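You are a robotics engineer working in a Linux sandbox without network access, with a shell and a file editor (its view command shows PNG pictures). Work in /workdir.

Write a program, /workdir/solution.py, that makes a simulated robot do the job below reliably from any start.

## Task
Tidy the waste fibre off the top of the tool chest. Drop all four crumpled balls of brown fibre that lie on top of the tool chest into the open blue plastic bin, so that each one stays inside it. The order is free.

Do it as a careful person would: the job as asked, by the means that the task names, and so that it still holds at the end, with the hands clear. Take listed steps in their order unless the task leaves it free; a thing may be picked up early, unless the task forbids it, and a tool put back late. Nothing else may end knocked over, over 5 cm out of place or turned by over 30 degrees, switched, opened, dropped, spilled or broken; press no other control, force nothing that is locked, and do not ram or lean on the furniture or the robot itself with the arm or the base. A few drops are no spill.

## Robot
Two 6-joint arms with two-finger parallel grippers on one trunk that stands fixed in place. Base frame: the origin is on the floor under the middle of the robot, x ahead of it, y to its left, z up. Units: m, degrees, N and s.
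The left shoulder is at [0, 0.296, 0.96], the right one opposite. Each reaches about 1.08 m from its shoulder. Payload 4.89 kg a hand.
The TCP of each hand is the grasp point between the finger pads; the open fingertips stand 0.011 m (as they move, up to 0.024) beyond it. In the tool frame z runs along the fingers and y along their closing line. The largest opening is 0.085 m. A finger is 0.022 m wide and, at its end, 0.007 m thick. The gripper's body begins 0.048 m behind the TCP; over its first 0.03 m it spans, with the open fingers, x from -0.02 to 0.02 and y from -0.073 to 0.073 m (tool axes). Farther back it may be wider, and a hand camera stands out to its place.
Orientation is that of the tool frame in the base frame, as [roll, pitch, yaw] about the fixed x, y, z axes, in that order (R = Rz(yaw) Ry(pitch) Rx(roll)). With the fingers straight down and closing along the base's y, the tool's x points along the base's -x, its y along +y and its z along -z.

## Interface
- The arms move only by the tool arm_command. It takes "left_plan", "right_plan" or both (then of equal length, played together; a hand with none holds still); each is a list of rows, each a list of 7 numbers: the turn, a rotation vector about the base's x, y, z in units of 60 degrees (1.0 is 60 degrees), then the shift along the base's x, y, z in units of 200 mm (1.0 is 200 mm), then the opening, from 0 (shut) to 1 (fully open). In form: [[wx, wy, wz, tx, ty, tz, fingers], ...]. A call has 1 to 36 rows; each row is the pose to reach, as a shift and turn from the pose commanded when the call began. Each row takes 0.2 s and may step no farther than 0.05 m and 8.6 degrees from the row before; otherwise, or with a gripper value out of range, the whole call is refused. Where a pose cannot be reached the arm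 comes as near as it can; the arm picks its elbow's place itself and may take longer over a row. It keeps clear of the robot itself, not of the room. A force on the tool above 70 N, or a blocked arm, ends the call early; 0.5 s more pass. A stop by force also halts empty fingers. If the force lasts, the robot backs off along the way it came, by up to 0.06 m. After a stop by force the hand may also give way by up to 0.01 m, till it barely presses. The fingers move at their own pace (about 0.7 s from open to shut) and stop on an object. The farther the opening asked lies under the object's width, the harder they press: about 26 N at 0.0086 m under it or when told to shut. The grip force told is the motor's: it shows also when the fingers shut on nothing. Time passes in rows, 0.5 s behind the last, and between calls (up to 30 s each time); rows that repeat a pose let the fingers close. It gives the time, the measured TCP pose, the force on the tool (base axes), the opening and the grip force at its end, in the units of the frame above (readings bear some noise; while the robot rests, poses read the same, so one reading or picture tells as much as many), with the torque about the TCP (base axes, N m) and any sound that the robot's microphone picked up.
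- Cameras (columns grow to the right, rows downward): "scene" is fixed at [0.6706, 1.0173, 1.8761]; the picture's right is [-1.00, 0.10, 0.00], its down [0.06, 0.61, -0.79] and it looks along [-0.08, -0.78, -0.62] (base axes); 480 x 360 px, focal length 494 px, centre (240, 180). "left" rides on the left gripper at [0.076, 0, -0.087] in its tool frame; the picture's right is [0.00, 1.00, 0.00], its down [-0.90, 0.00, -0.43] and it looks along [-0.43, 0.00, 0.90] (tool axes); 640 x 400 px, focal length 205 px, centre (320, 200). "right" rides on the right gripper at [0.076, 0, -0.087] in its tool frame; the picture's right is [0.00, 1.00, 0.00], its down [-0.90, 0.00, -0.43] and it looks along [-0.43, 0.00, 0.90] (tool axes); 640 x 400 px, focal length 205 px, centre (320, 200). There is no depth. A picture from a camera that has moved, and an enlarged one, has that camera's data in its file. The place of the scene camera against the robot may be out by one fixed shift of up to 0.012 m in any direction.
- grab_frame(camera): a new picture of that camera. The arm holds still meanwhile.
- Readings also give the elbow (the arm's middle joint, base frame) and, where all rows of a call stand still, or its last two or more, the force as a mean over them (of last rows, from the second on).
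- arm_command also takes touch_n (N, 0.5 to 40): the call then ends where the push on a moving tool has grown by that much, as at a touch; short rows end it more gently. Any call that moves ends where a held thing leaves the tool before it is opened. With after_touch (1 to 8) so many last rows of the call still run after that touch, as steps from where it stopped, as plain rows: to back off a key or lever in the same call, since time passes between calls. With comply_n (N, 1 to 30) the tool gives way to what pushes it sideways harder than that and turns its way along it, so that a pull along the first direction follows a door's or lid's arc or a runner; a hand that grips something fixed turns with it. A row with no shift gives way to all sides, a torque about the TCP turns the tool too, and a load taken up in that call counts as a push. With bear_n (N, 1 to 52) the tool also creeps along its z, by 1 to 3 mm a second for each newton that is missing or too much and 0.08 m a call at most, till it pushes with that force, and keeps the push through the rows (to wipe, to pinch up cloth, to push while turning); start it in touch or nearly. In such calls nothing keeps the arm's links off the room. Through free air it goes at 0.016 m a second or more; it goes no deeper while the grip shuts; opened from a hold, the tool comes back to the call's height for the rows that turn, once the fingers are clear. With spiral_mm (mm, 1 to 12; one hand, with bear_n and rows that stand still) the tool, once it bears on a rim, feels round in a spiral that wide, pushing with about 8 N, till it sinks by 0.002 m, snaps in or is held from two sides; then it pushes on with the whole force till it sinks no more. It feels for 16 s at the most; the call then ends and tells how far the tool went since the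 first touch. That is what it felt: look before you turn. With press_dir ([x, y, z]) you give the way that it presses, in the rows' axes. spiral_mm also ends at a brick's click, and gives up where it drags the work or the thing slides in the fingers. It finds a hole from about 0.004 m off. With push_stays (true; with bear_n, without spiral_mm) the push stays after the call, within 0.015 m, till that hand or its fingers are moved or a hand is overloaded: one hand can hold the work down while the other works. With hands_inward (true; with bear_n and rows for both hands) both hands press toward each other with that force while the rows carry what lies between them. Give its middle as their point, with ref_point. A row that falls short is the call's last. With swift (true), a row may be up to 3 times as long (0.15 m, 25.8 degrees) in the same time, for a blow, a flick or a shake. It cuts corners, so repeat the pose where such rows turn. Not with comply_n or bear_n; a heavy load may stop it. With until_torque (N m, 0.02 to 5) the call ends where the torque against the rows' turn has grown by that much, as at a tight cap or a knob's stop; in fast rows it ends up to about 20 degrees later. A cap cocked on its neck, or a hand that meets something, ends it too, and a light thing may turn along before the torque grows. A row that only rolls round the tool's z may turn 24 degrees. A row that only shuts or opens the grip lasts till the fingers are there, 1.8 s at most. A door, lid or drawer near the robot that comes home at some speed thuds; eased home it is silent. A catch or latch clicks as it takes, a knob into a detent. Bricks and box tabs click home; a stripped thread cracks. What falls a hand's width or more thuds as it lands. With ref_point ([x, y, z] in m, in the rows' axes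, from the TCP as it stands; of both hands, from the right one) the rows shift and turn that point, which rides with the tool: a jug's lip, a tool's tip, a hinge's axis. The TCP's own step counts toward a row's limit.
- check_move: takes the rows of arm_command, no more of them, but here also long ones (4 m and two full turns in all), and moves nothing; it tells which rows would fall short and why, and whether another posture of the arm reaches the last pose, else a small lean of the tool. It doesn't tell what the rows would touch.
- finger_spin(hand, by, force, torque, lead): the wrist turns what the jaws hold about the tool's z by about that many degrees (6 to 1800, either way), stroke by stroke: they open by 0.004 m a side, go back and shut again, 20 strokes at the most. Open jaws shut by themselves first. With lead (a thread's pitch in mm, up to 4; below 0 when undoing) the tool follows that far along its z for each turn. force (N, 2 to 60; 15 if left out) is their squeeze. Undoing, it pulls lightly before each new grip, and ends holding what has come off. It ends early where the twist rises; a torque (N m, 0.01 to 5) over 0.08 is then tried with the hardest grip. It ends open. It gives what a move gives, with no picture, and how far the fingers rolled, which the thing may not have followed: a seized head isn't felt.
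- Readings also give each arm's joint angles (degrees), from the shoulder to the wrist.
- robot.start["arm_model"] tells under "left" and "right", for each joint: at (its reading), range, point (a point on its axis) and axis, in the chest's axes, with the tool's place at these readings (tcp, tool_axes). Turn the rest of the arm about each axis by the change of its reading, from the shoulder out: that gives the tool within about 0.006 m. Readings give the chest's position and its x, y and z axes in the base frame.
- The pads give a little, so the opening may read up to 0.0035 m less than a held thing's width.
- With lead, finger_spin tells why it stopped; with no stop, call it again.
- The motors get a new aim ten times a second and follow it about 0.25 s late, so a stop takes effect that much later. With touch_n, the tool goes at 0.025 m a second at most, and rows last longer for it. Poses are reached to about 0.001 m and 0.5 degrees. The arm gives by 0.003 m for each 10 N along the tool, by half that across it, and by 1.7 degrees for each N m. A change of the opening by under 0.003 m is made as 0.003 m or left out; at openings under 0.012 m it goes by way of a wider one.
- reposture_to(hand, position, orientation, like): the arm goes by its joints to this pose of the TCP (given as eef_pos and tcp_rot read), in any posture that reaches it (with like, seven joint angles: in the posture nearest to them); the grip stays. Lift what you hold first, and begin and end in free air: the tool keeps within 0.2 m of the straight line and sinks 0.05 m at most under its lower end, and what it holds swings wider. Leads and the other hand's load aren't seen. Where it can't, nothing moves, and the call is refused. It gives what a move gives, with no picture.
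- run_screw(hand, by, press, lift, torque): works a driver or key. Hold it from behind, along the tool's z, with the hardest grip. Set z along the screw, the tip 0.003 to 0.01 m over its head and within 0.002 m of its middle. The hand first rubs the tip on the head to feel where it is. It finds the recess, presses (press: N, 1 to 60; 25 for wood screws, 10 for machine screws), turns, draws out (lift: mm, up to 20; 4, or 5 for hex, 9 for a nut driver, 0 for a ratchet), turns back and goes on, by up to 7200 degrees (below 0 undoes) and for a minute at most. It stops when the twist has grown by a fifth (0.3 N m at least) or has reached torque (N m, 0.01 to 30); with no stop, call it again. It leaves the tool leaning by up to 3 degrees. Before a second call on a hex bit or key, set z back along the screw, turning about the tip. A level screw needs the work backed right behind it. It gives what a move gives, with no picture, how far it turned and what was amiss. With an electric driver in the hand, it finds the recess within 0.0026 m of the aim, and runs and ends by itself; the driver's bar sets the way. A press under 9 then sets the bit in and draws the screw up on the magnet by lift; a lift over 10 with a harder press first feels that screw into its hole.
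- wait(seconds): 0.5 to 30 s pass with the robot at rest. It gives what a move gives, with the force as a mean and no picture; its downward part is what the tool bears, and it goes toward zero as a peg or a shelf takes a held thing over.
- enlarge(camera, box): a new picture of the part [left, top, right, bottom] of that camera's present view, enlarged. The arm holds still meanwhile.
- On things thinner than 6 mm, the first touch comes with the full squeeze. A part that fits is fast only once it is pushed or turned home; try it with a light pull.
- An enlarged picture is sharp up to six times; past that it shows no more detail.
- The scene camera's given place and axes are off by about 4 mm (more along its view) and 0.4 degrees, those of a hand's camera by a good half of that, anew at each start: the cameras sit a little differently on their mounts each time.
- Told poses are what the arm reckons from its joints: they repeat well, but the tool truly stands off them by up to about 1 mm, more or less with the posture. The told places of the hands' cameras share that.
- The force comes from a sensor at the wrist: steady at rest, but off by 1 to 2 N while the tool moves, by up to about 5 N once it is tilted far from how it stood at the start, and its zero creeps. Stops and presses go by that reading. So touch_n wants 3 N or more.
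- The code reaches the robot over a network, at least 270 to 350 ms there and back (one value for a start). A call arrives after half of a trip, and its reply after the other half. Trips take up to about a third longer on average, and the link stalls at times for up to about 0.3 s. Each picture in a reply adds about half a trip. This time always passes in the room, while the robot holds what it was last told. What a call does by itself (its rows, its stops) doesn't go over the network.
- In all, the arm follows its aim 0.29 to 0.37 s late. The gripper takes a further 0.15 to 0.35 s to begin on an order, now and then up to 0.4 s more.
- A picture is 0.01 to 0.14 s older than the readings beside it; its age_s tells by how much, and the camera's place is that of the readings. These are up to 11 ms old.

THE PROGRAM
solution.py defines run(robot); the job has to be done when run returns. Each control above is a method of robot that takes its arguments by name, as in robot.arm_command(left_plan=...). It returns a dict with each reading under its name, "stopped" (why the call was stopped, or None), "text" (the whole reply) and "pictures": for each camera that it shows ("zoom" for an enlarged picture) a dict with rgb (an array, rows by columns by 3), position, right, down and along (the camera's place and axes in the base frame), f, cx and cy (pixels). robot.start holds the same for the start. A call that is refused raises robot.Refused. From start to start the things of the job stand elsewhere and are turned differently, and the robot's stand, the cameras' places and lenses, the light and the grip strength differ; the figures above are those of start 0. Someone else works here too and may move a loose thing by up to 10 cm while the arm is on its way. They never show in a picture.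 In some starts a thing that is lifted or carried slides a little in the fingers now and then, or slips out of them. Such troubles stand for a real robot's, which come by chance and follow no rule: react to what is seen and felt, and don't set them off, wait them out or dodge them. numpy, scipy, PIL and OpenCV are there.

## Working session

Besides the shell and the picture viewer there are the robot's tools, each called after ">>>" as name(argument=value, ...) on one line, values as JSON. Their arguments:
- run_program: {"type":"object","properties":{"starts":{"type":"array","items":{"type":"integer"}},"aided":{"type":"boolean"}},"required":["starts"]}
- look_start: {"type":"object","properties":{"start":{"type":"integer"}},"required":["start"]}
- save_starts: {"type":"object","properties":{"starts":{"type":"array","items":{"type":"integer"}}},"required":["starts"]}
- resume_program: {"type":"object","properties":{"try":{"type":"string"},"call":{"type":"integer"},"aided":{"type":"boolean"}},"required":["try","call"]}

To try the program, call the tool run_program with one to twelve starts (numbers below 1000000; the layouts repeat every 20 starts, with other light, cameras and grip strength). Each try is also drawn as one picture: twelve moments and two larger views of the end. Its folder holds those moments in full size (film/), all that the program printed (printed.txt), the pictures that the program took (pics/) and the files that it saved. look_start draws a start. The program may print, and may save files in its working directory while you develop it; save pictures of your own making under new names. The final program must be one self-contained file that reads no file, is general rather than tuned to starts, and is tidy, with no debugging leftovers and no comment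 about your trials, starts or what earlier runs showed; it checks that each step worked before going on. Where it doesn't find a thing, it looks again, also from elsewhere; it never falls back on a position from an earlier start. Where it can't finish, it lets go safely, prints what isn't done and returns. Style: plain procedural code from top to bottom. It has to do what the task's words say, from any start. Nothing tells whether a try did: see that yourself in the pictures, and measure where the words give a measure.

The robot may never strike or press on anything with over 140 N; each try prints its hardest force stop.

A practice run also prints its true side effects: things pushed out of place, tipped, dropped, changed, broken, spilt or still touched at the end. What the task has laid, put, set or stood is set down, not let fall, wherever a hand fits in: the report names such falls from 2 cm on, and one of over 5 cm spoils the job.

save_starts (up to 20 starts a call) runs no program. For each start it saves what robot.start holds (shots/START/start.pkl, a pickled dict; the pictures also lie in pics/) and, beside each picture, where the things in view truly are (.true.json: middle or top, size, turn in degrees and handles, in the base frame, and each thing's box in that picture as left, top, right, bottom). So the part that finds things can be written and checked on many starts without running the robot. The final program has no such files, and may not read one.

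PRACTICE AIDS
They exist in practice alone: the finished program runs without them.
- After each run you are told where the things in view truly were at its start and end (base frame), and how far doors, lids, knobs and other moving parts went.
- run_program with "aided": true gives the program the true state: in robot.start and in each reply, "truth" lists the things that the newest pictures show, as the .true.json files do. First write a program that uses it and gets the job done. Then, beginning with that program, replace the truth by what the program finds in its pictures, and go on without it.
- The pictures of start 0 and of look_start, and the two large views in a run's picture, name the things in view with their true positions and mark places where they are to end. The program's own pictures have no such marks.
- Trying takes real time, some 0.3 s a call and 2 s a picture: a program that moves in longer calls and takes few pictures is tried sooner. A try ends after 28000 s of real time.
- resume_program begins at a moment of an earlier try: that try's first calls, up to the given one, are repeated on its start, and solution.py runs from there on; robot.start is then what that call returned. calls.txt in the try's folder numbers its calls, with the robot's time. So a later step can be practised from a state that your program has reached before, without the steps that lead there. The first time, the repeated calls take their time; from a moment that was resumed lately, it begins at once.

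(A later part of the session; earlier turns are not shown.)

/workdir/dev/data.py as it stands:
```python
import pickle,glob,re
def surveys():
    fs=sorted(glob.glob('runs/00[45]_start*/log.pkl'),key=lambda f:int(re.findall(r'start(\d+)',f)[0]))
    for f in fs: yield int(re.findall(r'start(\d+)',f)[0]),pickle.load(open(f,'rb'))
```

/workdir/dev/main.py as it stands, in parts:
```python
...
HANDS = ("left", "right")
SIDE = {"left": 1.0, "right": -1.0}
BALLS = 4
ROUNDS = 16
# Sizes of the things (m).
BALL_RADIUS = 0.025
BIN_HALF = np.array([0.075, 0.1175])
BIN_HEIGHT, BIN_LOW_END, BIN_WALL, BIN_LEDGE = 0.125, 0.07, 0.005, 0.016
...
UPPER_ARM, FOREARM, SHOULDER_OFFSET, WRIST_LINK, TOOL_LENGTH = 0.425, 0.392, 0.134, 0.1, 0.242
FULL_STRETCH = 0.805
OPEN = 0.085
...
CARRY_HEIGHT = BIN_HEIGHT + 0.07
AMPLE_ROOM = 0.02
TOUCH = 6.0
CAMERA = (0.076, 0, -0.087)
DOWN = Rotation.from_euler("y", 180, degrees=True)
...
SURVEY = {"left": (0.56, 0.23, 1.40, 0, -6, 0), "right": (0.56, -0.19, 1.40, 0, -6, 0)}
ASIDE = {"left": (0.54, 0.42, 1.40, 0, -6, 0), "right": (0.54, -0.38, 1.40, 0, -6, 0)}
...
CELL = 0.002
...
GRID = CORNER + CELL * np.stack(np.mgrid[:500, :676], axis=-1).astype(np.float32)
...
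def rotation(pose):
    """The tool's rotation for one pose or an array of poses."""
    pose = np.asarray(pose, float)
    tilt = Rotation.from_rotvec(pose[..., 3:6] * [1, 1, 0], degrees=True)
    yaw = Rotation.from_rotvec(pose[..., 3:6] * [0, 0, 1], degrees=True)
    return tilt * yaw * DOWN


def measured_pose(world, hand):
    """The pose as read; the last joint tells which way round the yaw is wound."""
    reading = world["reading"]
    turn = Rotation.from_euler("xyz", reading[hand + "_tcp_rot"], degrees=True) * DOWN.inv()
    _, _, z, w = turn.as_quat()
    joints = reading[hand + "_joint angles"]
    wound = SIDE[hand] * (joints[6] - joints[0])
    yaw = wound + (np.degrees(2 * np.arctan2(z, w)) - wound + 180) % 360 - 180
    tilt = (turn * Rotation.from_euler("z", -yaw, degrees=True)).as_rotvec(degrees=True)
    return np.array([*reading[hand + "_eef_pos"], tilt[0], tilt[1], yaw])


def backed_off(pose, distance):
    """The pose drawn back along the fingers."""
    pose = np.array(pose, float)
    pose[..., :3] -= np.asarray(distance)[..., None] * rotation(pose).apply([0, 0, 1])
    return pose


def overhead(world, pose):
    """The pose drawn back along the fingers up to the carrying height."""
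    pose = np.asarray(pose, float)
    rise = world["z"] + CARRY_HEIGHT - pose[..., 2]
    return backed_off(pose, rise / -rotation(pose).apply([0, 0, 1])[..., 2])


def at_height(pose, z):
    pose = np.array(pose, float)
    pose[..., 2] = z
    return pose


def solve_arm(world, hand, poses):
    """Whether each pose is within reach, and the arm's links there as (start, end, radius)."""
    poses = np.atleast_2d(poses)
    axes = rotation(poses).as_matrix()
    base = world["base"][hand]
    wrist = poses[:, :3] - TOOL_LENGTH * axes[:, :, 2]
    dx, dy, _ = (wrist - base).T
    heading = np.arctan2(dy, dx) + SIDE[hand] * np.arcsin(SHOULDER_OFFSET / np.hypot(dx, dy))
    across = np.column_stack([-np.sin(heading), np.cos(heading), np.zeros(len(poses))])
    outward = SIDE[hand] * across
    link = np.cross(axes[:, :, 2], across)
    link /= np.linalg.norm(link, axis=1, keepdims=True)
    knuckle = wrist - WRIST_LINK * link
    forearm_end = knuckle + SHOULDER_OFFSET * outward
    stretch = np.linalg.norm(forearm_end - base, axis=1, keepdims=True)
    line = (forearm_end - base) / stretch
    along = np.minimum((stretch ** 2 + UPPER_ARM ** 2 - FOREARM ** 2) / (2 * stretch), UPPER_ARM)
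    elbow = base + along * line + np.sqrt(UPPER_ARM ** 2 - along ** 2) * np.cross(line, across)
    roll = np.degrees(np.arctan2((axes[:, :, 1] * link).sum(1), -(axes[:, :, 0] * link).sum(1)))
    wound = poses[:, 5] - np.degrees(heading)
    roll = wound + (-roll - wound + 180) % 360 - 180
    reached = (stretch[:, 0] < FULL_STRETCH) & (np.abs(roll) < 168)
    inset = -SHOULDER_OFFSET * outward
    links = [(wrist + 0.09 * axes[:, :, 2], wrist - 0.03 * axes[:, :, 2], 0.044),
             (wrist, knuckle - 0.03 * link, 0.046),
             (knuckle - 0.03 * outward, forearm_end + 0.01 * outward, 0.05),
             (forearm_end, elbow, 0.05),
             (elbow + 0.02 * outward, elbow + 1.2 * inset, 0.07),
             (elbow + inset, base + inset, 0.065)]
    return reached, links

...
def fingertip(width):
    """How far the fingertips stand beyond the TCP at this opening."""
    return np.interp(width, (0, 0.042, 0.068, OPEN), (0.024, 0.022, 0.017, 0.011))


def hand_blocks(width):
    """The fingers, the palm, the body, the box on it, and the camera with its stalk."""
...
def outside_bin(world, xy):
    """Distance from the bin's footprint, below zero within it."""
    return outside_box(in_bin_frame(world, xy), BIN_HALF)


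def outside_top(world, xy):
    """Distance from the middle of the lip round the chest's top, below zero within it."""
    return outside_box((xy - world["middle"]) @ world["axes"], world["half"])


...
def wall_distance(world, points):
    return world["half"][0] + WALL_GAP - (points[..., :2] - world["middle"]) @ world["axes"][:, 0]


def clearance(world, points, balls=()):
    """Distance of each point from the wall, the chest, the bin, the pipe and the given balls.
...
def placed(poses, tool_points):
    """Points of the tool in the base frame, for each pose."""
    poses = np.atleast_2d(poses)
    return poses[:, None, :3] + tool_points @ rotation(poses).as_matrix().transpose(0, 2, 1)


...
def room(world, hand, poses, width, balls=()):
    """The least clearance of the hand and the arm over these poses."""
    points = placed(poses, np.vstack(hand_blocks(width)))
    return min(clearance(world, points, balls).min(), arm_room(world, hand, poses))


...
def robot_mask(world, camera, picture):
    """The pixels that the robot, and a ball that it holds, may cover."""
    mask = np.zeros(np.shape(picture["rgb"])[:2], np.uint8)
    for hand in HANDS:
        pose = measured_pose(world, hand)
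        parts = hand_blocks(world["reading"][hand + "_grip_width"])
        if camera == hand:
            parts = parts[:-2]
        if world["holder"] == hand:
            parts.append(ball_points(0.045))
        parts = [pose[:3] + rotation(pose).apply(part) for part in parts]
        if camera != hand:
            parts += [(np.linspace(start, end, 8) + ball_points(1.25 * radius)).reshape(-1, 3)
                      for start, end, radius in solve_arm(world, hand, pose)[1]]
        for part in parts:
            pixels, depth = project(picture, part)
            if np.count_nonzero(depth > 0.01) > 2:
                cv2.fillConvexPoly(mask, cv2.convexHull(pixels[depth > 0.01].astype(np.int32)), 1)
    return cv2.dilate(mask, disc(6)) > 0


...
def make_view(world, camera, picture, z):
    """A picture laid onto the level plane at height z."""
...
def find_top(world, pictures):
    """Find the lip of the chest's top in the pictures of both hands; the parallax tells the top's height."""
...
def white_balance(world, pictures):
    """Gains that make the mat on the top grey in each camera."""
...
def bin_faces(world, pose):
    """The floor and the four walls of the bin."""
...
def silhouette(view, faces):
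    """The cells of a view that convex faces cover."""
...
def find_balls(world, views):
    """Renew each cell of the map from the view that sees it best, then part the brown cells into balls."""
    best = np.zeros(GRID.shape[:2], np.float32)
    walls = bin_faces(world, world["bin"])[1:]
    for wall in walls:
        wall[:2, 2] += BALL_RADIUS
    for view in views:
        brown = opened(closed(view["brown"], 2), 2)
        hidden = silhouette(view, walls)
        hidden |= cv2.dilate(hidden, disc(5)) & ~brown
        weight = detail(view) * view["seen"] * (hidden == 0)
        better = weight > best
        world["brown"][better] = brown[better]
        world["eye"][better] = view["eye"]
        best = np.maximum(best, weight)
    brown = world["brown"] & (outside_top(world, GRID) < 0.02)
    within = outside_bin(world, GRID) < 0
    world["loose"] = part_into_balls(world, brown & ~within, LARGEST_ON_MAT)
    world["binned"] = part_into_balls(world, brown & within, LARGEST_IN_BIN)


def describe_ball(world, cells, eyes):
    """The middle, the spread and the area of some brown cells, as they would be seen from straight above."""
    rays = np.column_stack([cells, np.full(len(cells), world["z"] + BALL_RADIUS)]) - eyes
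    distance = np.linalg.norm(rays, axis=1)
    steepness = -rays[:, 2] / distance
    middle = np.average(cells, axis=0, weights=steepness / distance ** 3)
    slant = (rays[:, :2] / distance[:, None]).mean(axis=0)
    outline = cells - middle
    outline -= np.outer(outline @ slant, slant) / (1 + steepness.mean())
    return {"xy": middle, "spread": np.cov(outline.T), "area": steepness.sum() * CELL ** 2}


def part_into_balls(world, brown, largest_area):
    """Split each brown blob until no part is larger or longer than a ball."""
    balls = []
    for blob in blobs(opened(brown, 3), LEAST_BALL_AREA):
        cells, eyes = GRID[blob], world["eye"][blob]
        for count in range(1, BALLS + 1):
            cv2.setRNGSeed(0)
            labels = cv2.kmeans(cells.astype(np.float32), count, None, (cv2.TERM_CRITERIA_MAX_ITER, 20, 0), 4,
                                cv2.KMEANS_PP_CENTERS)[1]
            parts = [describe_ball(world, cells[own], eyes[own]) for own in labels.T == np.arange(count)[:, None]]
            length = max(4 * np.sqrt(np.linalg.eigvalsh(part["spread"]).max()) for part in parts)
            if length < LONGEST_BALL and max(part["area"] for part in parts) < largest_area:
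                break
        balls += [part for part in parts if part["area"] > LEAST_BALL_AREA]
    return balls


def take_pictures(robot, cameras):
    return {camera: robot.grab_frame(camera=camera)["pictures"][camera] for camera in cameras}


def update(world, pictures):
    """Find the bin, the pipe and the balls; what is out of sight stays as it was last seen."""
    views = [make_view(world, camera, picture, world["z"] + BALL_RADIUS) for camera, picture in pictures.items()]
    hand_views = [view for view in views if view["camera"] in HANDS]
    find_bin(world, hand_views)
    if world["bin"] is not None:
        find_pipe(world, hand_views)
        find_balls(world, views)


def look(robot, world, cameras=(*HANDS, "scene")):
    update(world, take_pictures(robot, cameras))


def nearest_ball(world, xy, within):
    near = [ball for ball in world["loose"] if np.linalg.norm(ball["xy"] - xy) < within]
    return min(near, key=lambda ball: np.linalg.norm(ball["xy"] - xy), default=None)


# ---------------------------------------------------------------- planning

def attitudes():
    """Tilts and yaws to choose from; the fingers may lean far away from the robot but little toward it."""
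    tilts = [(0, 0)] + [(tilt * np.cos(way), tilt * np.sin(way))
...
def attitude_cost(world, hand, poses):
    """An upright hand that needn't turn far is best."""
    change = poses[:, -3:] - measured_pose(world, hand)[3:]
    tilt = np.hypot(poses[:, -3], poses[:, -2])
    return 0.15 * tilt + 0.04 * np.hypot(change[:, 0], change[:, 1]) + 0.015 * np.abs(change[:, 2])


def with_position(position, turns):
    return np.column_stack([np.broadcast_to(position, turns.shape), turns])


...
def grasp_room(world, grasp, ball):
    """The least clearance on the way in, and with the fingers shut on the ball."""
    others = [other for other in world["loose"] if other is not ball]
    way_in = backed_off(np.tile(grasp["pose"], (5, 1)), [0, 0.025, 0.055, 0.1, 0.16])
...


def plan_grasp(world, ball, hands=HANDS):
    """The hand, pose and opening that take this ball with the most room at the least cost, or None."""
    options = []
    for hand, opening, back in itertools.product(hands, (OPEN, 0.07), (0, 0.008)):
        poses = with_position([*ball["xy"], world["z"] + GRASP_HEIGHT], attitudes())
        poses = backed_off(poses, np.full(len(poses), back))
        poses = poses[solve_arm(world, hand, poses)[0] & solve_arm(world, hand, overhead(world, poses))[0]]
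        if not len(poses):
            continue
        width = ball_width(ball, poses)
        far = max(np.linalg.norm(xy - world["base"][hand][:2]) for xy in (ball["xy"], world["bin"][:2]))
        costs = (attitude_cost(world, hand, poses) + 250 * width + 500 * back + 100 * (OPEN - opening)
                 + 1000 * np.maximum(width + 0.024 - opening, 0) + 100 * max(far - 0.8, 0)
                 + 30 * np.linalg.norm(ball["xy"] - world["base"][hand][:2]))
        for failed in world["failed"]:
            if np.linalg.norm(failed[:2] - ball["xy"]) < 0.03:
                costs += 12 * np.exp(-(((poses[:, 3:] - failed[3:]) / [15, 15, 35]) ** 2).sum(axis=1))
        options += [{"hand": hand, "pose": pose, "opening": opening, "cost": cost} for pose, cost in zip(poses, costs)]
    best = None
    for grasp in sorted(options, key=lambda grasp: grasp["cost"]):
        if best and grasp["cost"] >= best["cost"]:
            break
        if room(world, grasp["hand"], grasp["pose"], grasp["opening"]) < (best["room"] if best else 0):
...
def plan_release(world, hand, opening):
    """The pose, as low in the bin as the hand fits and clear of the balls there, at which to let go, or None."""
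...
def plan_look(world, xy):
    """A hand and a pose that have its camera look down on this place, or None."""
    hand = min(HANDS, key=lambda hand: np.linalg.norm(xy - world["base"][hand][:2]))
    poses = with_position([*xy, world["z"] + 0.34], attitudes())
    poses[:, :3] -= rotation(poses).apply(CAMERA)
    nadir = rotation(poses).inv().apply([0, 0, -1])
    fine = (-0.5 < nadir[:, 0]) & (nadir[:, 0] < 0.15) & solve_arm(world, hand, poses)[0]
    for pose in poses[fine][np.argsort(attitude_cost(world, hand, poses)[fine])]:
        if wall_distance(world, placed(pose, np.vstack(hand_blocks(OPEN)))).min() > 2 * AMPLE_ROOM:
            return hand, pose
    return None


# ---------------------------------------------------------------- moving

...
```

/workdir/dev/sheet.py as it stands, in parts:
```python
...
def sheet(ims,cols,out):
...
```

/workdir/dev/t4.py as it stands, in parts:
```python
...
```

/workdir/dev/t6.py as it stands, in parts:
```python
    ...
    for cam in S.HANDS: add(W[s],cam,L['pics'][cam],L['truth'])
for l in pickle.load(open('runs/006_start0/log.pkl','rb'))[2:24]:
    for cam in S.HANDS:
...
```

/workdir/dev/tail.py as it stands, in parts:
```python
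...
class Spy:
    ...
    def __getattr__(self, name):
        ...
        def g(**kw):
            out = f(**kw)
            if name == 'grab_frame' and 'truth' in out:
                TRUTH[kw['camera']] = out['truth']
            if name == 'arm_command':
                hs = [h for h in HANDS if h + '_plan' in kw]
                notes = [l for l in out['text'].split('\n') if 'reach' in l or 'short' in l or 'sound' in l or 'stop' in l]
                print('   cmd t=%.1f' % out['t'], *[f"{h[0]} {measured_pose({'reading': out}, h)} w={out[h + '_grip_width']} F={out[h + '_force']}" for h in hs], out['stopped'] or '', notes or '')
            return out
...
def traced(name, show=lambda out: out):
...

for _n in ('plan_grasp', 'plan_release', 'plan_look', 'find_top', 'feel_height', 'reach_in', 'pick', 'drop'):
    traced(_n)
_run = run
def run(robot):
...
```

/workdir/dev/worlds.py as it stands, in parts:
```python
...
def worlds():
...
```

```bash
cd /workdir && python - <<'EOF'
s=open('dev/main.py').read()
def rep(old,new,n=1):
    global s
    assert s.count(old)==n,(old,s.count(old))
    s=s.replace(old,new)
rep('BALL_RADIUS = 0.025\n','BALL_RADIUS, BALL_MIDDLE = 0.025, 0.02\n')
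rep('wall[:2, 2] += BALL_RADIUS','wall[:2, 2] += BALL_MIDDLE')
rep('world["z"] + BALL_RADIUS) for camera','world["z"] + BALL_MIDDLE) for camera')
a=s.index('def describe_ball'); b=s.index('def part_into_balls')
s=s[:a]+'''def describe_ball(world, cells, eyes):
    """The middle of some brown cells, and their spread and area with the stretch of a slanted view undone."""
    rays = np.column_stack([cells, np.full(len(cells), world["z"] + BALL_MIDDLE)]) - eyes
    distance = np.linalg.norm(rays, axis=1)
    steepness = -rays[:, 2] / distance
    slant = (rays[:, :2] / distance[:, None]).mean(axis=0)
    unstretch = np.eye(2) - np.outer(slant, slant) / (1 + steepness.mean())
    return {"xy": np.average(cells, axis=0, weights=steepness / distance ** 3), "unstretch": unstretch,
            "spread": np.cov(unstretch @ cells.T), "area": steepness.sum() * CELL ** 2}


'''+s[b:]
a=s.index('def nearest_ball'); b=s.index('# ---------------------------------------------------------------- planning')
s=s[:a]+'''def nearest_ball(world, xy, within):
    """The loose ball whose line of sight passes nearest to this place, or None if none passes that near."""
    def miss(ball):
        return np.linalg.norm(ball["unstretch"] @ (ball["xy"] - xy))

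    return min((ball for ball in world["loose"] if miss(ball) < within), key=miss, default=None)


'''+s[b:]
rep('''    heading = np.arctan2(dy, dx) + SIDE[hand] * np.arcsin(SHOULDER_OFFSET / np.hypot(dx, dy))
''','''    heading = np.arctan2(dy, dx) + SIDE[hand] * np.arcsin(np.minimum(SHOULDER_OFFSET / np.hypot(dx, dy), 1))
''')
rep('''    reached = (stretch[:, 0] < FULL_STRETCH) & (np.abs(roll) < 168)
''','''    reached = (stretch[:, 0] < FULL_STRETCH) & (np.hypot(dx, dy) > 2 * SHOULDER_OFFSET) & (np.abs(roll) < 168)
''')
rep('(OPEN, 0.07), (0, 0.008)):','(OPEN, 0.07), (0, 0.008, 0.015)):')
rep('''        costs = (attitude_cost(world, hand, poses) + 250 * width + 500 * back + 100 * (OPEN - opening)
                 + 1000 * np.maximum(width + 0.024 - opening, 0) + 100 * max(far - 0.8, 0)
                 + 30 * np.linalg.norm(ball["xy"] - world["base"][hand][:2]))
''','''        overhang = np.maximum(outside_top(world, overhead(world, poses)[:, :2]) + 0.05, 0)
        costs = (attitude_cost(world, hand, poses) + 250 * width + 70000 * back ** 2 + 100 * (OPEN - opening)
                 + 1000 * np.maximum(width + 0.024 - opening, 0) + 100 * max(far - 0.8, 0) + 200 * overhang
                 + 30 * np.linalg.norm(ball["xy"] - world["base"][hand][:2]))
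''')
a=s.index('# ---------------------------------------------------------------- moving')
s=s[:a]+'''def plan_free_place(world, hands):
    """One of these hands and an upright pose a little over a free place near the robot, or None."""
    spots = GRID[::15, ::15].reshape(-1, 2)
    spots = spots[outside_top(world, spots) < -0.06]
    poses = with_position([0, 0, world["z"] + fingertip(0) + 0.03], np.zeros((len(spots), 3)))
    poses[:, :2] = spots
    gaps = clearance(world, placed(poses, np.vstack(hand_blocks(OPEN))), world["loose"]).min(axis=1)
    far = np.max([np.linalg.norm(spots - base[:2], axis=1) for base in world["base"].values()], axis=0)
    options = []
    for hand in hands:
        fine = (gaps > AMPLE_ROOM) & solve_arm(world, hand, overhead(world, poses))[0]
        costs = far + 0.1 * np.linalg.norm(spots - world["base"][hand][:2], axis=1) - 5 * gaps
        options += [(cost, hand, pose) for cost, pose in zip(costs[fine], poses[fine])]
    return min(options, key=lambda option: option[0])[1:] if options else None


# ---------------------------------------------------------------- moving

def command(robot, world, rows, **options):
    """Send rows, given for each hand without the opening; True if nothing stopped them."""
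    plans = {hand + "_plan": [[*map(float, row), world["opening"][hand] / OPEN] for row in hand_rows]
             for hand, hand_rows in rows.items()}
    try:
        world["reading"] = robot.arm_command(**plans, **options)
    except robot.Refused:
        return False
    return not world["reading"]["stopped"]


def move(robot, world, goals, step=0.04, **options):
    """Take the hands straight to their goals, starting and ending softly; True if they got there."""
    change = np.array([np.subtract(goal, measured_pose(world, hand)) for hand, goal in goals.items()])
    distance = np.linalg.norm(change[:, :3], axis=1).max()
    angle = (np.hypot(change[:, 3], change[:, 4]) + np.abs(change[:, 5])).max()
    length = max(distance / step, angle / 8, 0.1)
    for calls_left in range(int(np.ceil(length / 18)), 0, -1):
        count = int(np.ceil(1.5 * min(length, 18))) + 1
        share = np.linspace(0, 1, count + 1)[1:]
        share = share ** 2 * (3 - 2 * share) / calls_left
        rows = {}
        for hand, goal in goals.items():
            start = measured_pose(world, hand)
            poses = start + np.outer(share, goal - start)
            turns = (rotation(poses) * rotation(start).inv()).as_rotvec(degrees=True)
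            rows[hand] = np.column_stack([turns / 60, (poses[:, :3] - start[:3]) / 0.2])
        if not command(robot, world, rows, **options):
            return False
    errors = np.array([np.subtract(goal, measured_pose(world, hand)) for hand, goal in goals.items()])
    return np.abs(errors[:, :3]).max() < 0.006 and np.abs(errors[:, 3:]).max() < 4


def set_grip(robot, world, hand, opening):
    """Open or shut the fingers and return their width."""
    world["opening"][hand] = opening
    command(robot, world, {hand: np.zeros((3, 6))})
    return world["reading"][hand + "_grip_width"]


def holds_ball(world, hand):
    return world["opening"][hand] == 0 and world["reading"][hand + "_grip_width"] > 0.012


def rise(robot, world, hand, along_fingers=False):
    """Take a hand up to the carrying height, going on after a stop; True if it is there."""
    for _ in range(4):
        pose = measured_pose(world, hand)
        if pose[2] > world["z"] + CARRY_HEIGHT - 0.01:
            return True
        goal = overhead(world, pose) if along_fingers else at_height(pose, world["z"] + CARRY_HEIGHT)
        move(robot, world, {hand: goal}, step=0.025)
    return False


def travel(robot, world, hand, goal, step=0.04):
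    """Move one hand above everything on the top; it turns only where it is well clear of the wall."""
    if not rise(robot, world, hand):
        return False
    start = measured_pose(world, hand)
    way = [goal]
    if wall_distance(world, placed(np.linspace(start, goal, 12), np.vstack(hand_blocks(OPEN)))).min() < AMPLE_ROOM:
        way = [start.copy(), np.array(goal), goal]
        for pose in way[:2]:
            pose[0] -= max(0.15 - wall_distance(world, pose), 0)
    return all(move(robot, world, {hand: pose}, step) for pose in way)


def make_way(robot, world, hand):
    """Send the other hand aside, from where it still sees the top."""
    return travel(robot, world, OTHER[hand], ASIDE[OTHER[hand]])


def go_home(robot, world):
    """Both hands open and up at the survey poses, the lower one first."""
    for hand in sorted(HANDS, key=lambda hand: measured_pose(world, hand)[2]):
        world["opening"][hand] = OPEN
        travel(robot, world, hand, SURVEY[hand])


# ---------------------------------------------------------------- the steps of the job

def find_chest(robot, world):
    """Find the chest's top, from other places too if need be; True if it was found."""
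    for shift in ((0, 0, 0), (-0.07, 0, 0.02), (0.05, 0, -0.03), (0, 0.05, 0), (0, -0.05, 0)):
        move(robot, world, {hand: np.add(SURVEY[hand], (*shift, 0, 0, 0)) for hand in HANDS})
        pictures = take_pictures(robot, CAMERAS)
        for _ in range(2):
            height = find_top(world, pictures)
            if height is None:
                break
            world["z"] = height
        else:
            white_balance(world, pictures)
            return True
    return False


def look_down_on(robot, world, xy):
    plan = plan_look(world, xy)
    if plan:
        hand, pose = plan
        if make_way(robot, world, hand) and travel(robot, world, hand, pose):
            look(robot, world)
        go_home(robot, world)


def survey(robot, world):
    """Look over the whole top afresh; if no ball is loose, look into the bin, and all round if some are missing."""
    go_home(robot, world)
    world["brown"][:] = False
    pictures = take_pictures(robot, CAMERAS)
    find_top(world, pictures)
    update(world, pictures)
    places = [world["middle"] + world["axes"] @ (world["half"] * share)
              for share in ((0.6, 0.6), (0.6, -0.6), (0.8, 0), (-0.6, 0))]
    for xy in places if world["bin"] is None else [world["bin"][:2], *places]:
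        if world["loose"]:
            break
        look_down_on(robot, world, xy)
        if len(world["binned"]) >= BALLS:
            break


def touch_down(robot, world, hands):
    """Lower one of these hands, shut, onto a free place until it touches lightly; returns that hand, or None."""
    plan = plan_free_place(world, hands)
    if plan is None:
        return None
    hand, pose = plan
    world["opening"][hand] = 0.0
    if not (make_way(robot, world, hand) and travel(robot, world, hand, overhead(world, pose), step=0.03)):
        return None
    look(robot, world)
    if room(world, hand, pose, OPEN, world["loose"]) < AMPLE_ROOM / 2:
        return None
    if move(robot, world, {hand: pose}, touch_n=TOUCH):
        move(robot, world, {hand: pose - [0, 0, 0.05, 0, 0, 0]}, step=0.003, touch_n=TOUCH)
    if world["reading"]["stopped"] and measured_pose(world, hand)[2] < pose[2]:
        return hand
    rise(robot, world, hand)
    return None


def feel_height(robot, world):
    """Touch the top with the fingertips to know its height exactly; True if it is about where it was seen."""
    hand = touch_down(robot, world, HANDS)
    if hand is None:
        return False
    height = measured_pose(world, hand)[2] - fingertip(0)
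    felt = abs(height - world["z"]) < 0.018
    if felt:
        world["z"] = height
    return rise(robot, world, hand) and felt


def choose_ball(robot, world):
    """The best grasp and its ball, or None; before giving up, each ball is looked at from close by."""
    places = [ball["xy"] for ball in world["loose"]]
    while True:
        plans = [(plan_grasp(world, ball), ball) for ball in world["loose"]]
        plans = [(grasp, ball) for grasp, ball in plans if grasp]
        if plans or not places:
            return min(plans, key=lambda plan: plan[0]["cost"], default=None)
        look_down_on(robot, world, places.pop())


def line_up(robot, world, grasp, ball):
    """Bring the open hand over the ball until a new look changes the plan no more; None if it can't."""
    hand = grasp["hand"]
    for _ in range(4):
        world["opening"][hand] = grasp["opening"]
        if not travel(robot, world, hand, overhead(world, grasp["pose"])):
            world["failed"].append(grasp["pose"])
            return None
        look(robot, world)
        aim, ball = grasp["pose"], nearest_ball(world, ball["xy"], 0.13)
        grasp = ball and plan_grasp(world, ball, [hand])
        if grasp is None:
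            return None
        if np.all(np.abs(grasp["pose"] - aim) < [0.015, 0.015, 0.015, 20, 20, 20]):
            break
    return grasp, ball


def reach_in(robot, world, grasp, ball):
    """Lower the fingers round the ball in two stages, looking after each; True if it lies between them."""
    hand = grasp["hand"]
    world["opening"][hand] = grasp["opening"]
    if not (travel(robot, world, hand, overhead(world, grasp["pose"]))
            and move(robot, world, {hand: backed_off(grasp["pose"], 0.065)}, step=0.02, touch_n=TOUCH)):
        return False
    look(robot, world, HANDS)
    seen = nearest_ball(world, ball["xy"], 0.012)
    if seen is None or grasp_room(world, grasp, seen) < min(grasp["room"], 0.01) - 0.006:
        return False
    if not move(robot, world, {hand: grasp["pose"]}, step=0.008, touch_n=TOUCH):
        return False
    look(robot, world, [hand])
    return nearest_ball(world, ball["xy"], 0.016) is not None


def pick(robot, world, grasp, ball):
    """Take a ball and lift it to the carrying height; True if the hand holds it there."""
    hand = grasp["hand"]
    lined_up = make_way(robot, world, hand) and line_up(robot, world, grasp, ball)
    if not lined_up:
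        return False
    grasp, ball = lined_up
    if reach_in(robot, world, grasp, ball):
        width = set_grip(robot, world, hand, 0.0)
        if holds_ball(world, hand) and width < grasp["opening"] - 0.003:
            world["brown"][np.linalg.norm(GRID - ball["xy"], axis=2) < 0.045] = False
            world["loose"] = [other for other in world["loose"] if np.linalg.norm(other["xy"] - ball["xy"]) > 0.03]
            return rise(robot, world, hand, along_fingers=True) and holds_ball(world, hand)
    world["failed"].append(grasp["pose"])
    set_grip(robot, world, hand, grasp["opening"])
    rise(robot, world, hand, along_fingers=True)
    return False


def bin_shift(before, after):
    """How far the bin's ends have moved."""
    turn = (after[2] - before[2] + 90) % 180 - 90
    return np.linalg.norm(after[:2] - before[:2]) + np.radians(abs(turn)) * BIN_HALF[1]


def drop(robot, world, hand):
    """Carry the ball to the bin, lower it in and let go, unless it slips out before."""
    for _ in range(6):
        opening = min(world["reading"][hand + "_grip_width"] + 0.022, OPEN)
        pose = plan_release(world, hand, opening)
        if pose is None or not holds_ball(world, hand):
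            return
        planned_for = world["bin"]
        arrived = travel(robot, world, hand, at_height(pose, world["z"] + CARRY_HEIGHT), step=0.03)
        if not holds_ball(world, hand):
            return
        look(robot, world)
        if not arrived or bin_shift(planned_for, world["bin"]) > 0.007:
            continue
        move(robot, world, {hand: pose}, step=0.01, touch_n=TOUCH)
        look(robot, world, [OTHER[hand]])
        here = measured_pose(world, hand)
        if outside_bin(world, here[:2]) < -BALL_RADIUS and here[2] < max(pose[2] + 0.01, world["z"] + BIN_HEIGHT):
            set_grip(robot, world, hand, opening)
            if rise(robot, world, hand):
                set_grip(robot, world, hand, OPEN)
            return
        rise(robot, world, hand)


def set_down(robot, world, hand):
    """Put a ball that couldn't be taken to the bin back on the top, where either hand can try again."""
    for _ in range(3):
        if not holds_ball(world, hand) or touch_down(robot, world, [hand]):
            break
    set_grip(robot, world, hand, OPEN)
    rise(robot, world, hand)


def tidy(robot, world):
    """Do the job; returns what is left undone, or None."""
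    if not find_chest(robot, world):
        return "the top of the tool chest was not found"
    survey(robot, world)
    if world["bin"] is None:
        return "the bin was not found"
    for _ in range(3):
        felt = feel_height(robot, world)
        survey(robot, world)
        if felt:
            break
    for _ in range(ROUNDS):
        choice = choose_ball(robot, world)
        if choice is None:
            break
        grasp, ball = choice
        if pick(robot, world, grasp, ball):
            drop(robot, world, grasp["hand"])
        if holds_ball(world, grasp["hand"]):
            set_down(robot, world, grasp["hand"])
        survey(robot, world)
    if world["loose"]:
        return f"{len(world['loose'])} of the balls could not be taken to the bin"
    if len(world["binned"]) < BALLS:
        return f"no ball is seen on the top, but only {len(world['binned'])} in the bin"
    return None


def new_world(start):
    """All that is known of the robot and the things; it is filled in as they are seen."""
    base = {hand: np.add(start["chest position"], start["arm_model"][hand]["point"][0]) for hand in HANDS}
    return {"reading": start, "base": base, "opening": dict.fromkeys(HANDS, OPEN),
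            "z": start["chest position"][2], "balance": {},
            "bin": None, "pipe": None, "loose": [], "binned": [], "failed": [],
            "brown": np.zeros(GRID.shape[:2], bool), "eye": np.zeros((*GRID.shape[:2], 3), np.float32)}


def run(robot):
    undone = tidy(robot, new_world(robot.start))
    print(f"Not done: {undone}." if undone else "Done: all four balls are in the bin.")
'''
rep('''        if world["holder"] == hand:
''','''        if holds_ball(world, hand):
''')
rep('''SIDE = {"left": 1.0, "right": -1.0}
''','''CAMERAS = (*HANDS, "scene")
OTHER = {"left": "right", "right": "left"}
SIDE = {"left": 1.0, "right": -1.0}
''')
rep('cameras=(*HANDS, "scene")','cameras=CAMERAS')
rep('CAMERA = (0.076, 0, -0.087)','HAND_CAMERA = (0.076, 0, -0.087)')
rep('.apply(CAMERA)','.apply(HAND_CAMERA)')
open('dev/main.py','w').write(s)

t=open('dev/tail.py').read()
t=t.replace("'feel_height', 'reach_in', 'pick', 'drop')","'plan_free_place', 'feel_height', 'reach_in', 'pick', 'drop', 'set_down')")
t=t.replace("""out['stopped'] or '', notes or '')""","""(out['stopped'] or '')[:150], [n[:200] for n in notes if 'stopped in' not in n] or '')""")
t=t.replace("'sound' in l or 'stop' in l]","'sound' in l or 'stop' in l or 'thud' in l or 'hear' in l]")
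t=t.replace("    traced(_n)\n","    traced(_n, lambda o: ' '.join(f'{k}={np.round(v, 3) if k != \"hand\" else v}' for k, v in o.items()) if isinstance(o, dict) else o)\n")
open('dev/tail.py','w').write(t)
EOF
rm dev/worlds.pkl; OMP_NUM_THREADS=1 python dev/t4.py runs/006_start0 | head -30; OMP_NUM_THREADS=1 python - <<'EOF'
import sys,time,numpy as np
sys.path.insert(0,'dev')
from worlds import worlds
import main as S
np.set_printoptions(precision=3,suppress=True,linewidth=200)
for s,w in worlds().items():
    t=time.time()
    print(s,len(w['loose']),[S.plan_free_place(w,h) for h in (S.HANDS,['left'],['right'])],S.plan_look(w,w['bin'][:2]),'%.1f'%(time.time()-t))
EOF
cat dev/main.py dev/tail.py > solution.py
```

```text
0 lrs loose [-4  2]a48l89 [ 0 -7]a33l70 [1 2]a34l68 [0 0]a32l68 | binned
1 lrs loose [-24  16]a21l74 [ -9 -17]a19l53 [-15   9]a29l70 [ 1 -7]a34l70 [1 2]a34l71 | binned
2 lrs loose [-4  2]a48l89 [ 1 -7]a36l73 [2 2]a34l68 [1 1]a31l68 | binned
3 lrs loose [-3  3]a48l92 [-4 -6]a34l70 [2 3]a36l71 [-1  1]a32l69 | binned
4 lr loose [-8 -3]a35l76 [-3  3]a48l91 [-1  0]a35l77 [2 3]a35l70 | binned
5 r loose [-14  -2]a33l75 [-3  3]a48l91 [-2  3]a35l73 [2 3]a35l70 | binned
6 lrs loose [-47   3]a39l88 [ -2 -14]a46l88 [2 3]a37l70 [ -73 -198]a10l53 | binned
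7 l loose [-47   3]a39l87 [-3  4]a48l90 [3 3]a36l71 [ -72 -198]a10l53 | binned
8 lrs loose [-5  1]a49l91 [ 0 -6]a35l71 [2 2]a35l68 | binned [6 0]a27l76
9 lrs loose [-3  7]a42l87 [ 0 -8]a35l71 [1 3]a28l64 | binned [ 6 -1]a28l78
10 lr loose [-3 16]a41l87 [-1 -8]a34l71 [1 2]a28l63 | binned [ 6 -1]a28l78
11 l loose [-4 25]a42l87 [-1 -8]a34l71 [1 2]a29l64 | binned [ 6 -1]a28l78
12 lrs loose [-12  -5]a44l87 [ 0 -8]a34l72 | binned [2 6]a25l63
13 r loose [-12  -5]a44l87 [-1 -9]a35l72 | binned [2 6]a25l63
14 lrs loose [-4  1]a49l89 [ 0 -7]a36l72 | binned [ 6 -1]a26l71 [ 6 -2]a21l62
15 lrs loose [-3  2]a47l91 [ 0 -6]a36l73 | binned [ 9 -1]a26l74 [ 8 -3]a22l69
16 lr loose [-3  3]a48l91 [-1 -5]a36l73 | binned [ 9 -1]a26l74 [-26  46]a22l70
17 r loose [-3  3]a48l91 [-5 -3]a34l73 | binned [ 9 -1]a26l74 [-26  46]a22l70
18 lrs loose [-4 -3]a39l80 | binned [ 2 -2]a21l59 [ 1 -2]a26l66
19 l loose [-3  3]a48l91 | binned [ 3 -2]a22l62 [4 4]a24l70
20 lrs loose [-5  1]a48l92 | binned [ 3 -4]a22l60 [ 6 -2]a26l72 [5 0]a22l61
21 lrs loose [-4  1]a42l88 | binned [  7 -15]a28l83 [5 1]a20l57 [8 1]a23l65
22 lr loose [-4  2]a42l89 | binned [7 0]a23l65 [5 1]a20l57 [  7 -15]a28l83
23 l loose [-6  9]a38l81 | binned [7 0]a23l65 [5 1]a20l57 [  7 -15]a28l83
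24 lrs loose | binned [ 0 -4]a24l61 [ 1 -6]a27l70 [ 4 -4]a23l66
25 r loose | binned [ 3 -4]a23l65 [ 1 -5]a27l68 [ 0 -4]a24l60
26 lrs loose | binned [ 4 -3]a21l59 [ 7 -1]a22l61 [ 5 -1]a27l73 [-1  1]a28l75
27 lrs loose | binned [ 4 -1]a22l59 [1 1]a26l64 [ 1 -5]a23l59 [-2 -1]a32l77
28 lrs loose | binned [1 1]a27l69 [6 2]a20l55 [7 0]a22l59 [-2 -2]a32l77
29 lrs loose | binned [ 5 -1]a20l56 [3 8]a27l70 [ 14 -11]a24l68 [-4 12]a27l74
0 4 [('left', array([0.52 , 0.22 , 1.014, 0.   , 0.   , 0.   ])), ('left', array([0.52 , 0.22 , 1.014, 0.   , 0.   , 0.   ])), ('right', array([0.49 , 0.22 , 1.014, 0.   , 0.   , 0.   ]))] ('right', array([  0.697,  -0.041,   1.213,   0.   ,   0.   , -30.   ])) 0.1
1 4 [('left', array([0.58 , 0.01 , 1.014, 0.   , 0.   , 0.   ])), ('left', array([0.58 , 0.01 , 1.014, 0.   , 0.   , 0.   ])), ('right', array([0.58 , 0.01 , 1.014, 0.   , 0.   , 0.   ]))] ('left', array([  0.819,   0.066,   1.202,  -8.   , -13.856, 105.   ])) 0.1
2 4 [('right', array([ 0.55 , -0.05 ,  1.014,  0.   ,  0.   ,  0.   ])), ('left', array([ 0.55 , -0.05 ,  1.014,  0.   ,  0.   ,  0.   ])), ('right', array([ 0.55 , -0.05 ,  1.014,  0.   ,  0.   ,  0.   ]))] ('left', array([  0.72 ,   0.085,   1.213,   0.   ,   0.   , 120.   ])) 0.1
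3 4 [('right', array([ 0.49 , -0.17 ,  1.014,  0.   ,  0.   ,  0.   ])), ('left', array([ 0.49 , -0.17 ,  1.014,  0.   ,  0.   ,  0.   ])), ('right', array([ 0.49 , -0.17 ,  1.014,  0.   ,  0.   ,  0.   ]))] ('left', array([ 0.723,  0.078,  1.213,  0.   ,  0.   , 15.   ])) 0.1
4 4 [('right', array([ 0.52 , -0.2  ,  1.014,  0.   ,  0.   ,  0.   ])), ('left', array([0.49 , 0.04 , 1.014, 0.   , 0.   , 0.   ])), ('right', array([ 0.52 , -0.2  ,  1.014,  0.   ,  0.   ,  0.   ]))] ('right', array([   0.728,   -0.108,    1.213,    0.   ,    0.   , -120.   ])) 0.1
5 4 [('left', array([0.67 , 0.28 , 1.014, 0.   , 0.   , 0.   ])), ('left', array([0.67 , 0.28 , 1.014, 0.   , 0.   , 0.   ])), ('right', array([ 0.58 , -0.2  ,  1.014,  0.   ,  0.   ,  0.   ]))] ('left', array([ 0.718,  0.092,  1.213,  0.   ,  0.   , 60.   ])) 0.1
6 4 [('right', array([ 0.7  , -0.17 ,  1.014,  0.   ,  0.   ,  0.   ])), ('left', array([0.58 , 0.31 , 1.014, 0.   , 0.   , 0.   ])), ('right', array([ 0.7  , -0.17 ,  1.014,  0.   ,  0.   ,  0.   ]))] ('left', array([0.686, 0.018, 1.213, 0.   , 0.   , 0.   ])) 0.1
7 4 [('right', array([ 0.49 , -0.05 ,  1.014,  0.   ,  0.   ,  0.   ])), ('left', array([ 0.49 , -0.05 ,  1.014,  0.   ,  0.   ,  0.   ])), ('right', array([ 0.49 , -0.05 ,  1.014,  0.   ,  0.   ,  0.   ]))] ('left', array([ 0.7  ,  0.071,  1.213,  0.   ,  0.   , 60.   ])) 0.1
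8 4 [('right', array([ 0.61 , -0.14 ,  1.014,  0.   ,  0.   ,  0.   ])), ('left', array([ 0.61 , -0.14 ,  1.014,  0.   ,  0.   ,  0.   ])), ('right', array([ 0.61 , -0.14 ,  1.014,  0.   ,  0.   ,  0.   ]))] ('left', array([ 0.741,  0.152,  1.213,  0.   ,  0.   , 90.   ])) 0.1
9 4 [('right', array([ 0.49 , -0.26 ,  1.014,  0.   ,  0.   ,  0.   ])), ('left', array([ 0.49 , -0.14 ,  1.014,  0.   ,  0.   ,  0.   ])), ('right', array([ 0.49 , -0.26 ,  1.014,  0.   ,  0.   ,  0.   ]))] ('left', array([0.627, 0.07 , 1.213, 0.   , 0.   , 0.   ])) 0.1
10 4 [('right', array([ 0.58 , -0.2  ,  1.014,  0.   ,  0.   ,  0.   ])), ('left', array([0.61 , 0.13 , 1.014, 0.   , 0.   , 0.   ])), ('right', array([ 0.58 , -0.2  ,  1.014,  0.   ,  0.   ,  0.   ]))] ('left', array([  0.726,   0.093,   1.213,   0.   ,   0.   , 105.   ])) 0.1
11 4 [('right', array([ 0.58 , -0.14 ,  1.014,  0.   ,  0.   ,  0.   ])), ('left', array([ 0.58 , -0.14 ,  1.014,  0.   ,  0.   ,  0.   ])), ('right', array([ 0.58 , -0.14 ,  1.014,  0.   ,  0.   ,  0.   ]))] ('left', array([ 0.732,  0.111,  1.213,  0.   ,  0.   , 30.   ])) 0.1
12 4 [('right', array([ 0.76 , -0.11 ,  1.014,  0.   ,  0.   ,  0.   ])), ('left', array([0.55 , 0.01 , 1.014, 0.   , 0.   , 0.   ])), ('right', array([ 0.76 , -0.11 ,  1.014,  0.   ,  0.   ,  0.   ]))] ('left', array([0.75 , 0.155, 1.213, 0.   , 0.   , 0.   ])) 0.1
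13 4 [('left', array([0.55 , 0.16 , 1.014, 0.   , 0.   , 0.   ])), ('left', array([0.55 , 0.16 , 1.014, 0.   , 0.   , 0.   ])), ('right', array([0.55 , 0.16 , 1.014, 0.   , 0.   , 0.   ]))] ('right', array([  0.725,  -0.107,   1.213,   0.   ,   0.   , -75.   ])) 0.1
14 4 [('right', array([ 0.49 , -0.2  ,  1.014,  0.   ,  0.   ,  0.   ])), ('left', array([ 0.49 , -0.2  ,  1.014,  0.   ,  0.   ,  0.   ])), ('right', array([ 0.49 , -0.2  ,  1.014,  0.   ,  0.   ,  0.   ]))] ('left', array([0.669, 0.028, 1.213, 0.   , 0.   , 0.   ])) 0.1
15 4 [('left', array([0.55 , 0.13 , 1.014, 0.   , 0.   , 0.   ])), ('left', array([0.55 , 0.13 , 1.014, 0.   , 0.   , 0.   ])), ('right', array([ 0.55 , -0.23 ,  1.014,  0.   ,  0.   ,  0.   ]))] ('right', array([  0.737,  -0.115,   1.213,   0.   ,   0.   , -90.   ])) 0.1
16 4 [('right', array([ 0.49 , -0.2  ,  1.014,  0.   ,  0.   ,  0.   ])), ('left', array([ 0.49 , -0.2  ,  1.014,  0.   ,  0.   ,  0.   ])), ('right', array([ 0.49 , -0.2  ,  1.014,  0.   ,  0.   ,  0.   ]))] ('left', array([0.667, 0.023, 1.213, 0.   , 0.   , 0.   ])) 0.1
17 4 [('right', array([ 0.7  , -0.11 ,  1.014,  0.   ,  0.   ,  0.   ])), ('left', array([ 0.64 , -0.08 ,  1.014,  0.   ,  0.   ,  0.   ])), ('right', array([ 0.7  , -0.11 ,  1.014,  0.   ,  0.   ,  0.   ]))] ('left', array([0.701, 0.174, 1.213, 0.   , 0.   , 0.   ])) 0.1
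18 4 [('left', array([0.55 , 0.19 , 1.014, 0.   , 0.   , 0.   ])), ('left', array([0.55 , 0.19 , 1.014, 0.   , 0.   , 0.   ])), ('right', array([0.55 , 0.19 , 1.014, 0.   , 0.   , 0.   ]))] ('right', array([ 0.663, -0.087,  1.213,  0.   ,  0.   ,  0.   ])) 0.1
19 4 [('left', array([0.58 , 0.01 , 1.014, 0.   , 0.   , 0.   ])), ('left', array([0.58 , 0.01 , 1.014, 0.   , 0.   , 0.   ])), ('right', array([0.58 , 0.01 , 1.014, 0.   , 0.   , 0.   ]))] ('left', array([  0.731,   0.12 ,   1.213,   0.   ,   0.   , 120.   ])) 0.1
```

```bash
cd /workdir && cat > dev/t7.py <<'EOF'
# show the views and the map of some looks of a run (replayed)
import numpy as np,cv2,sys,pickle
sys.path.insert(0,'dev')
import main as S
from sheet import sheet
L=pickle.load(open(sys.argv[1]+'/log.pkl','rb'))
want=[int(a) for a in sys.argv[2:]]
brown=np.zeros(S.GRID.shape[:2],bool); eye=np.zeros((*S.GRID.shape[:2],3),np.float32)
ims=[]
def px(xy): return tuple(((np.array(xy[:2])-S.CORNER)/S.CELL).astype(int)[::-1].tolist())
for i,l in enumerate(L[:max(want)+1]):
    if i<min(want)-8: continue
    w=dict(l['world'],brown=brown,eye=eye)
    if min(w['reading'][h+'_eef_pos'][2] for h in S.HANDS)>1.39: brown[:]=False
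    S.update(w,l['pics'])
    if i not in want: continue
    row=[]
    for c in ('left','right','scene'):
        a=np.zeros((500,676,3),np.uint8)
        if c in l['pics']:
            v=S.make_view(w,c,l['pics'][c],w['z']+S.BALL_MIDDLE)
            a=np.clip(v['rgb']*1.5,0,255).astype(np.uint8); a[~v['seen']]=a[~v['seen']]//2+np.uint8([0,50,0])
            if w['bin'] is not None:
                cv2.drawContours(a,cv2.findContours(S.silhouette(v,S.bin_faces(w,w['bin'])),cv2.RETR_LIST,cv2.CHAIN_APPROX_NONE)[0],-1,(255,255,0),1)
        row.append(a)
    row.append(np.dstack([brown*200,brown*120,(S.outside_bin(w,S.GRID)<0)*160]).astype(np.uint8))
    for a in row:
        for b in w['loose']+w['binned']: cv2.drawMarker(a,px(b['xy']),(255,0,0),cv2.MARKER_CROSS,8)
        for t in l['truth']:
            if 'clump' in t['name']: cv2.circle(a,px(t['centre']),3,(0,255,0))
        if w['pipe'] is not None: cv2.circle(a,px(w['pipe']),10,(255,0,255))
    ims+=[np.ascontiguousarray(a[60:390,130:570]) for a in row]
    cv2.putText(ims[-1],str(i),(5,20),0,0.7,(255,255,255),2)
sheet(ims,4,'dev/t7.png')
EOF
python dev/t7.py runs/006_start0 1 5 6
```

```text
(no output)
```

View /workdir/dev/t7.png

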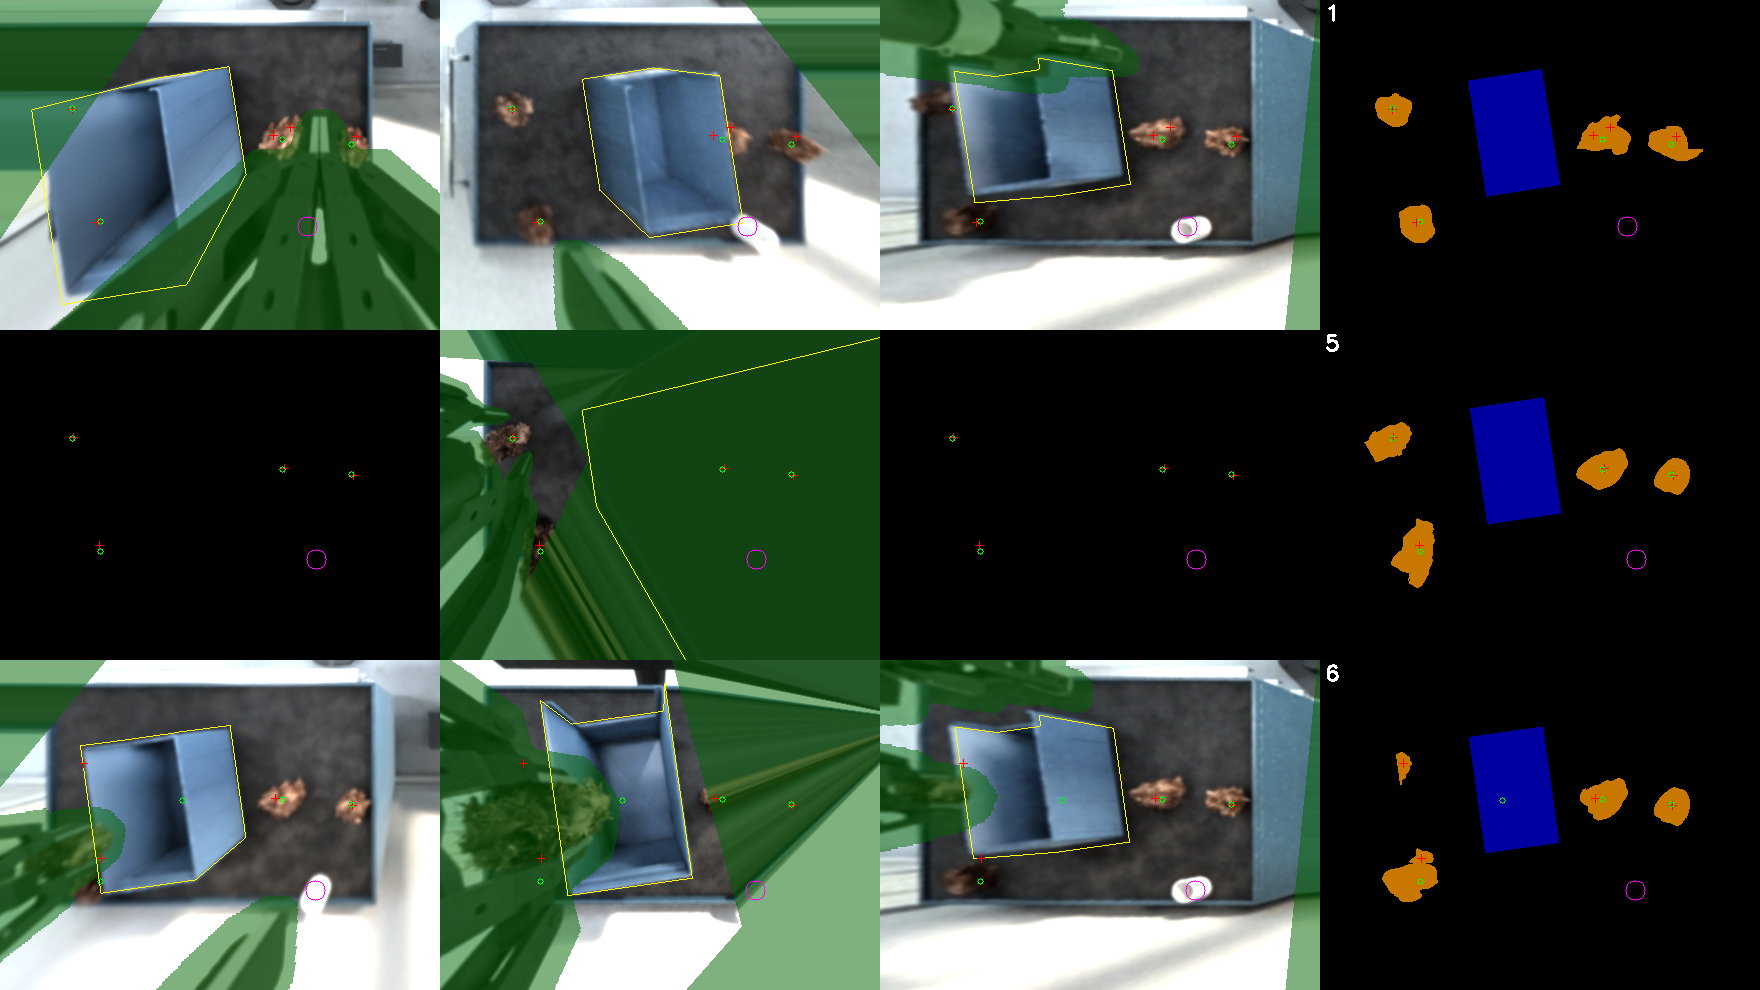

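```bash
cd /workdir && python - <<'EOF'
s=open('dev/main.py').read()
def rep(old,new,n=1):
    global s
    assert s.count(old)==n,(old,s.count(old))
    s=s.replace(old,new)
rep('''            world["failed"].append(grasp["pose"])
            return None
        look''','''            return None
        look''')
rep('''    if not lined_up:
        return False
''','''    if not lined_up:
        world["failed"].append(grasp["pose"])
        return False
''')
open('dev/main.py','w').write(s)
EOF
cat dev/main.py dev/tail.py > solution.py; python -c "import solution"
```

```text
(no output)
```

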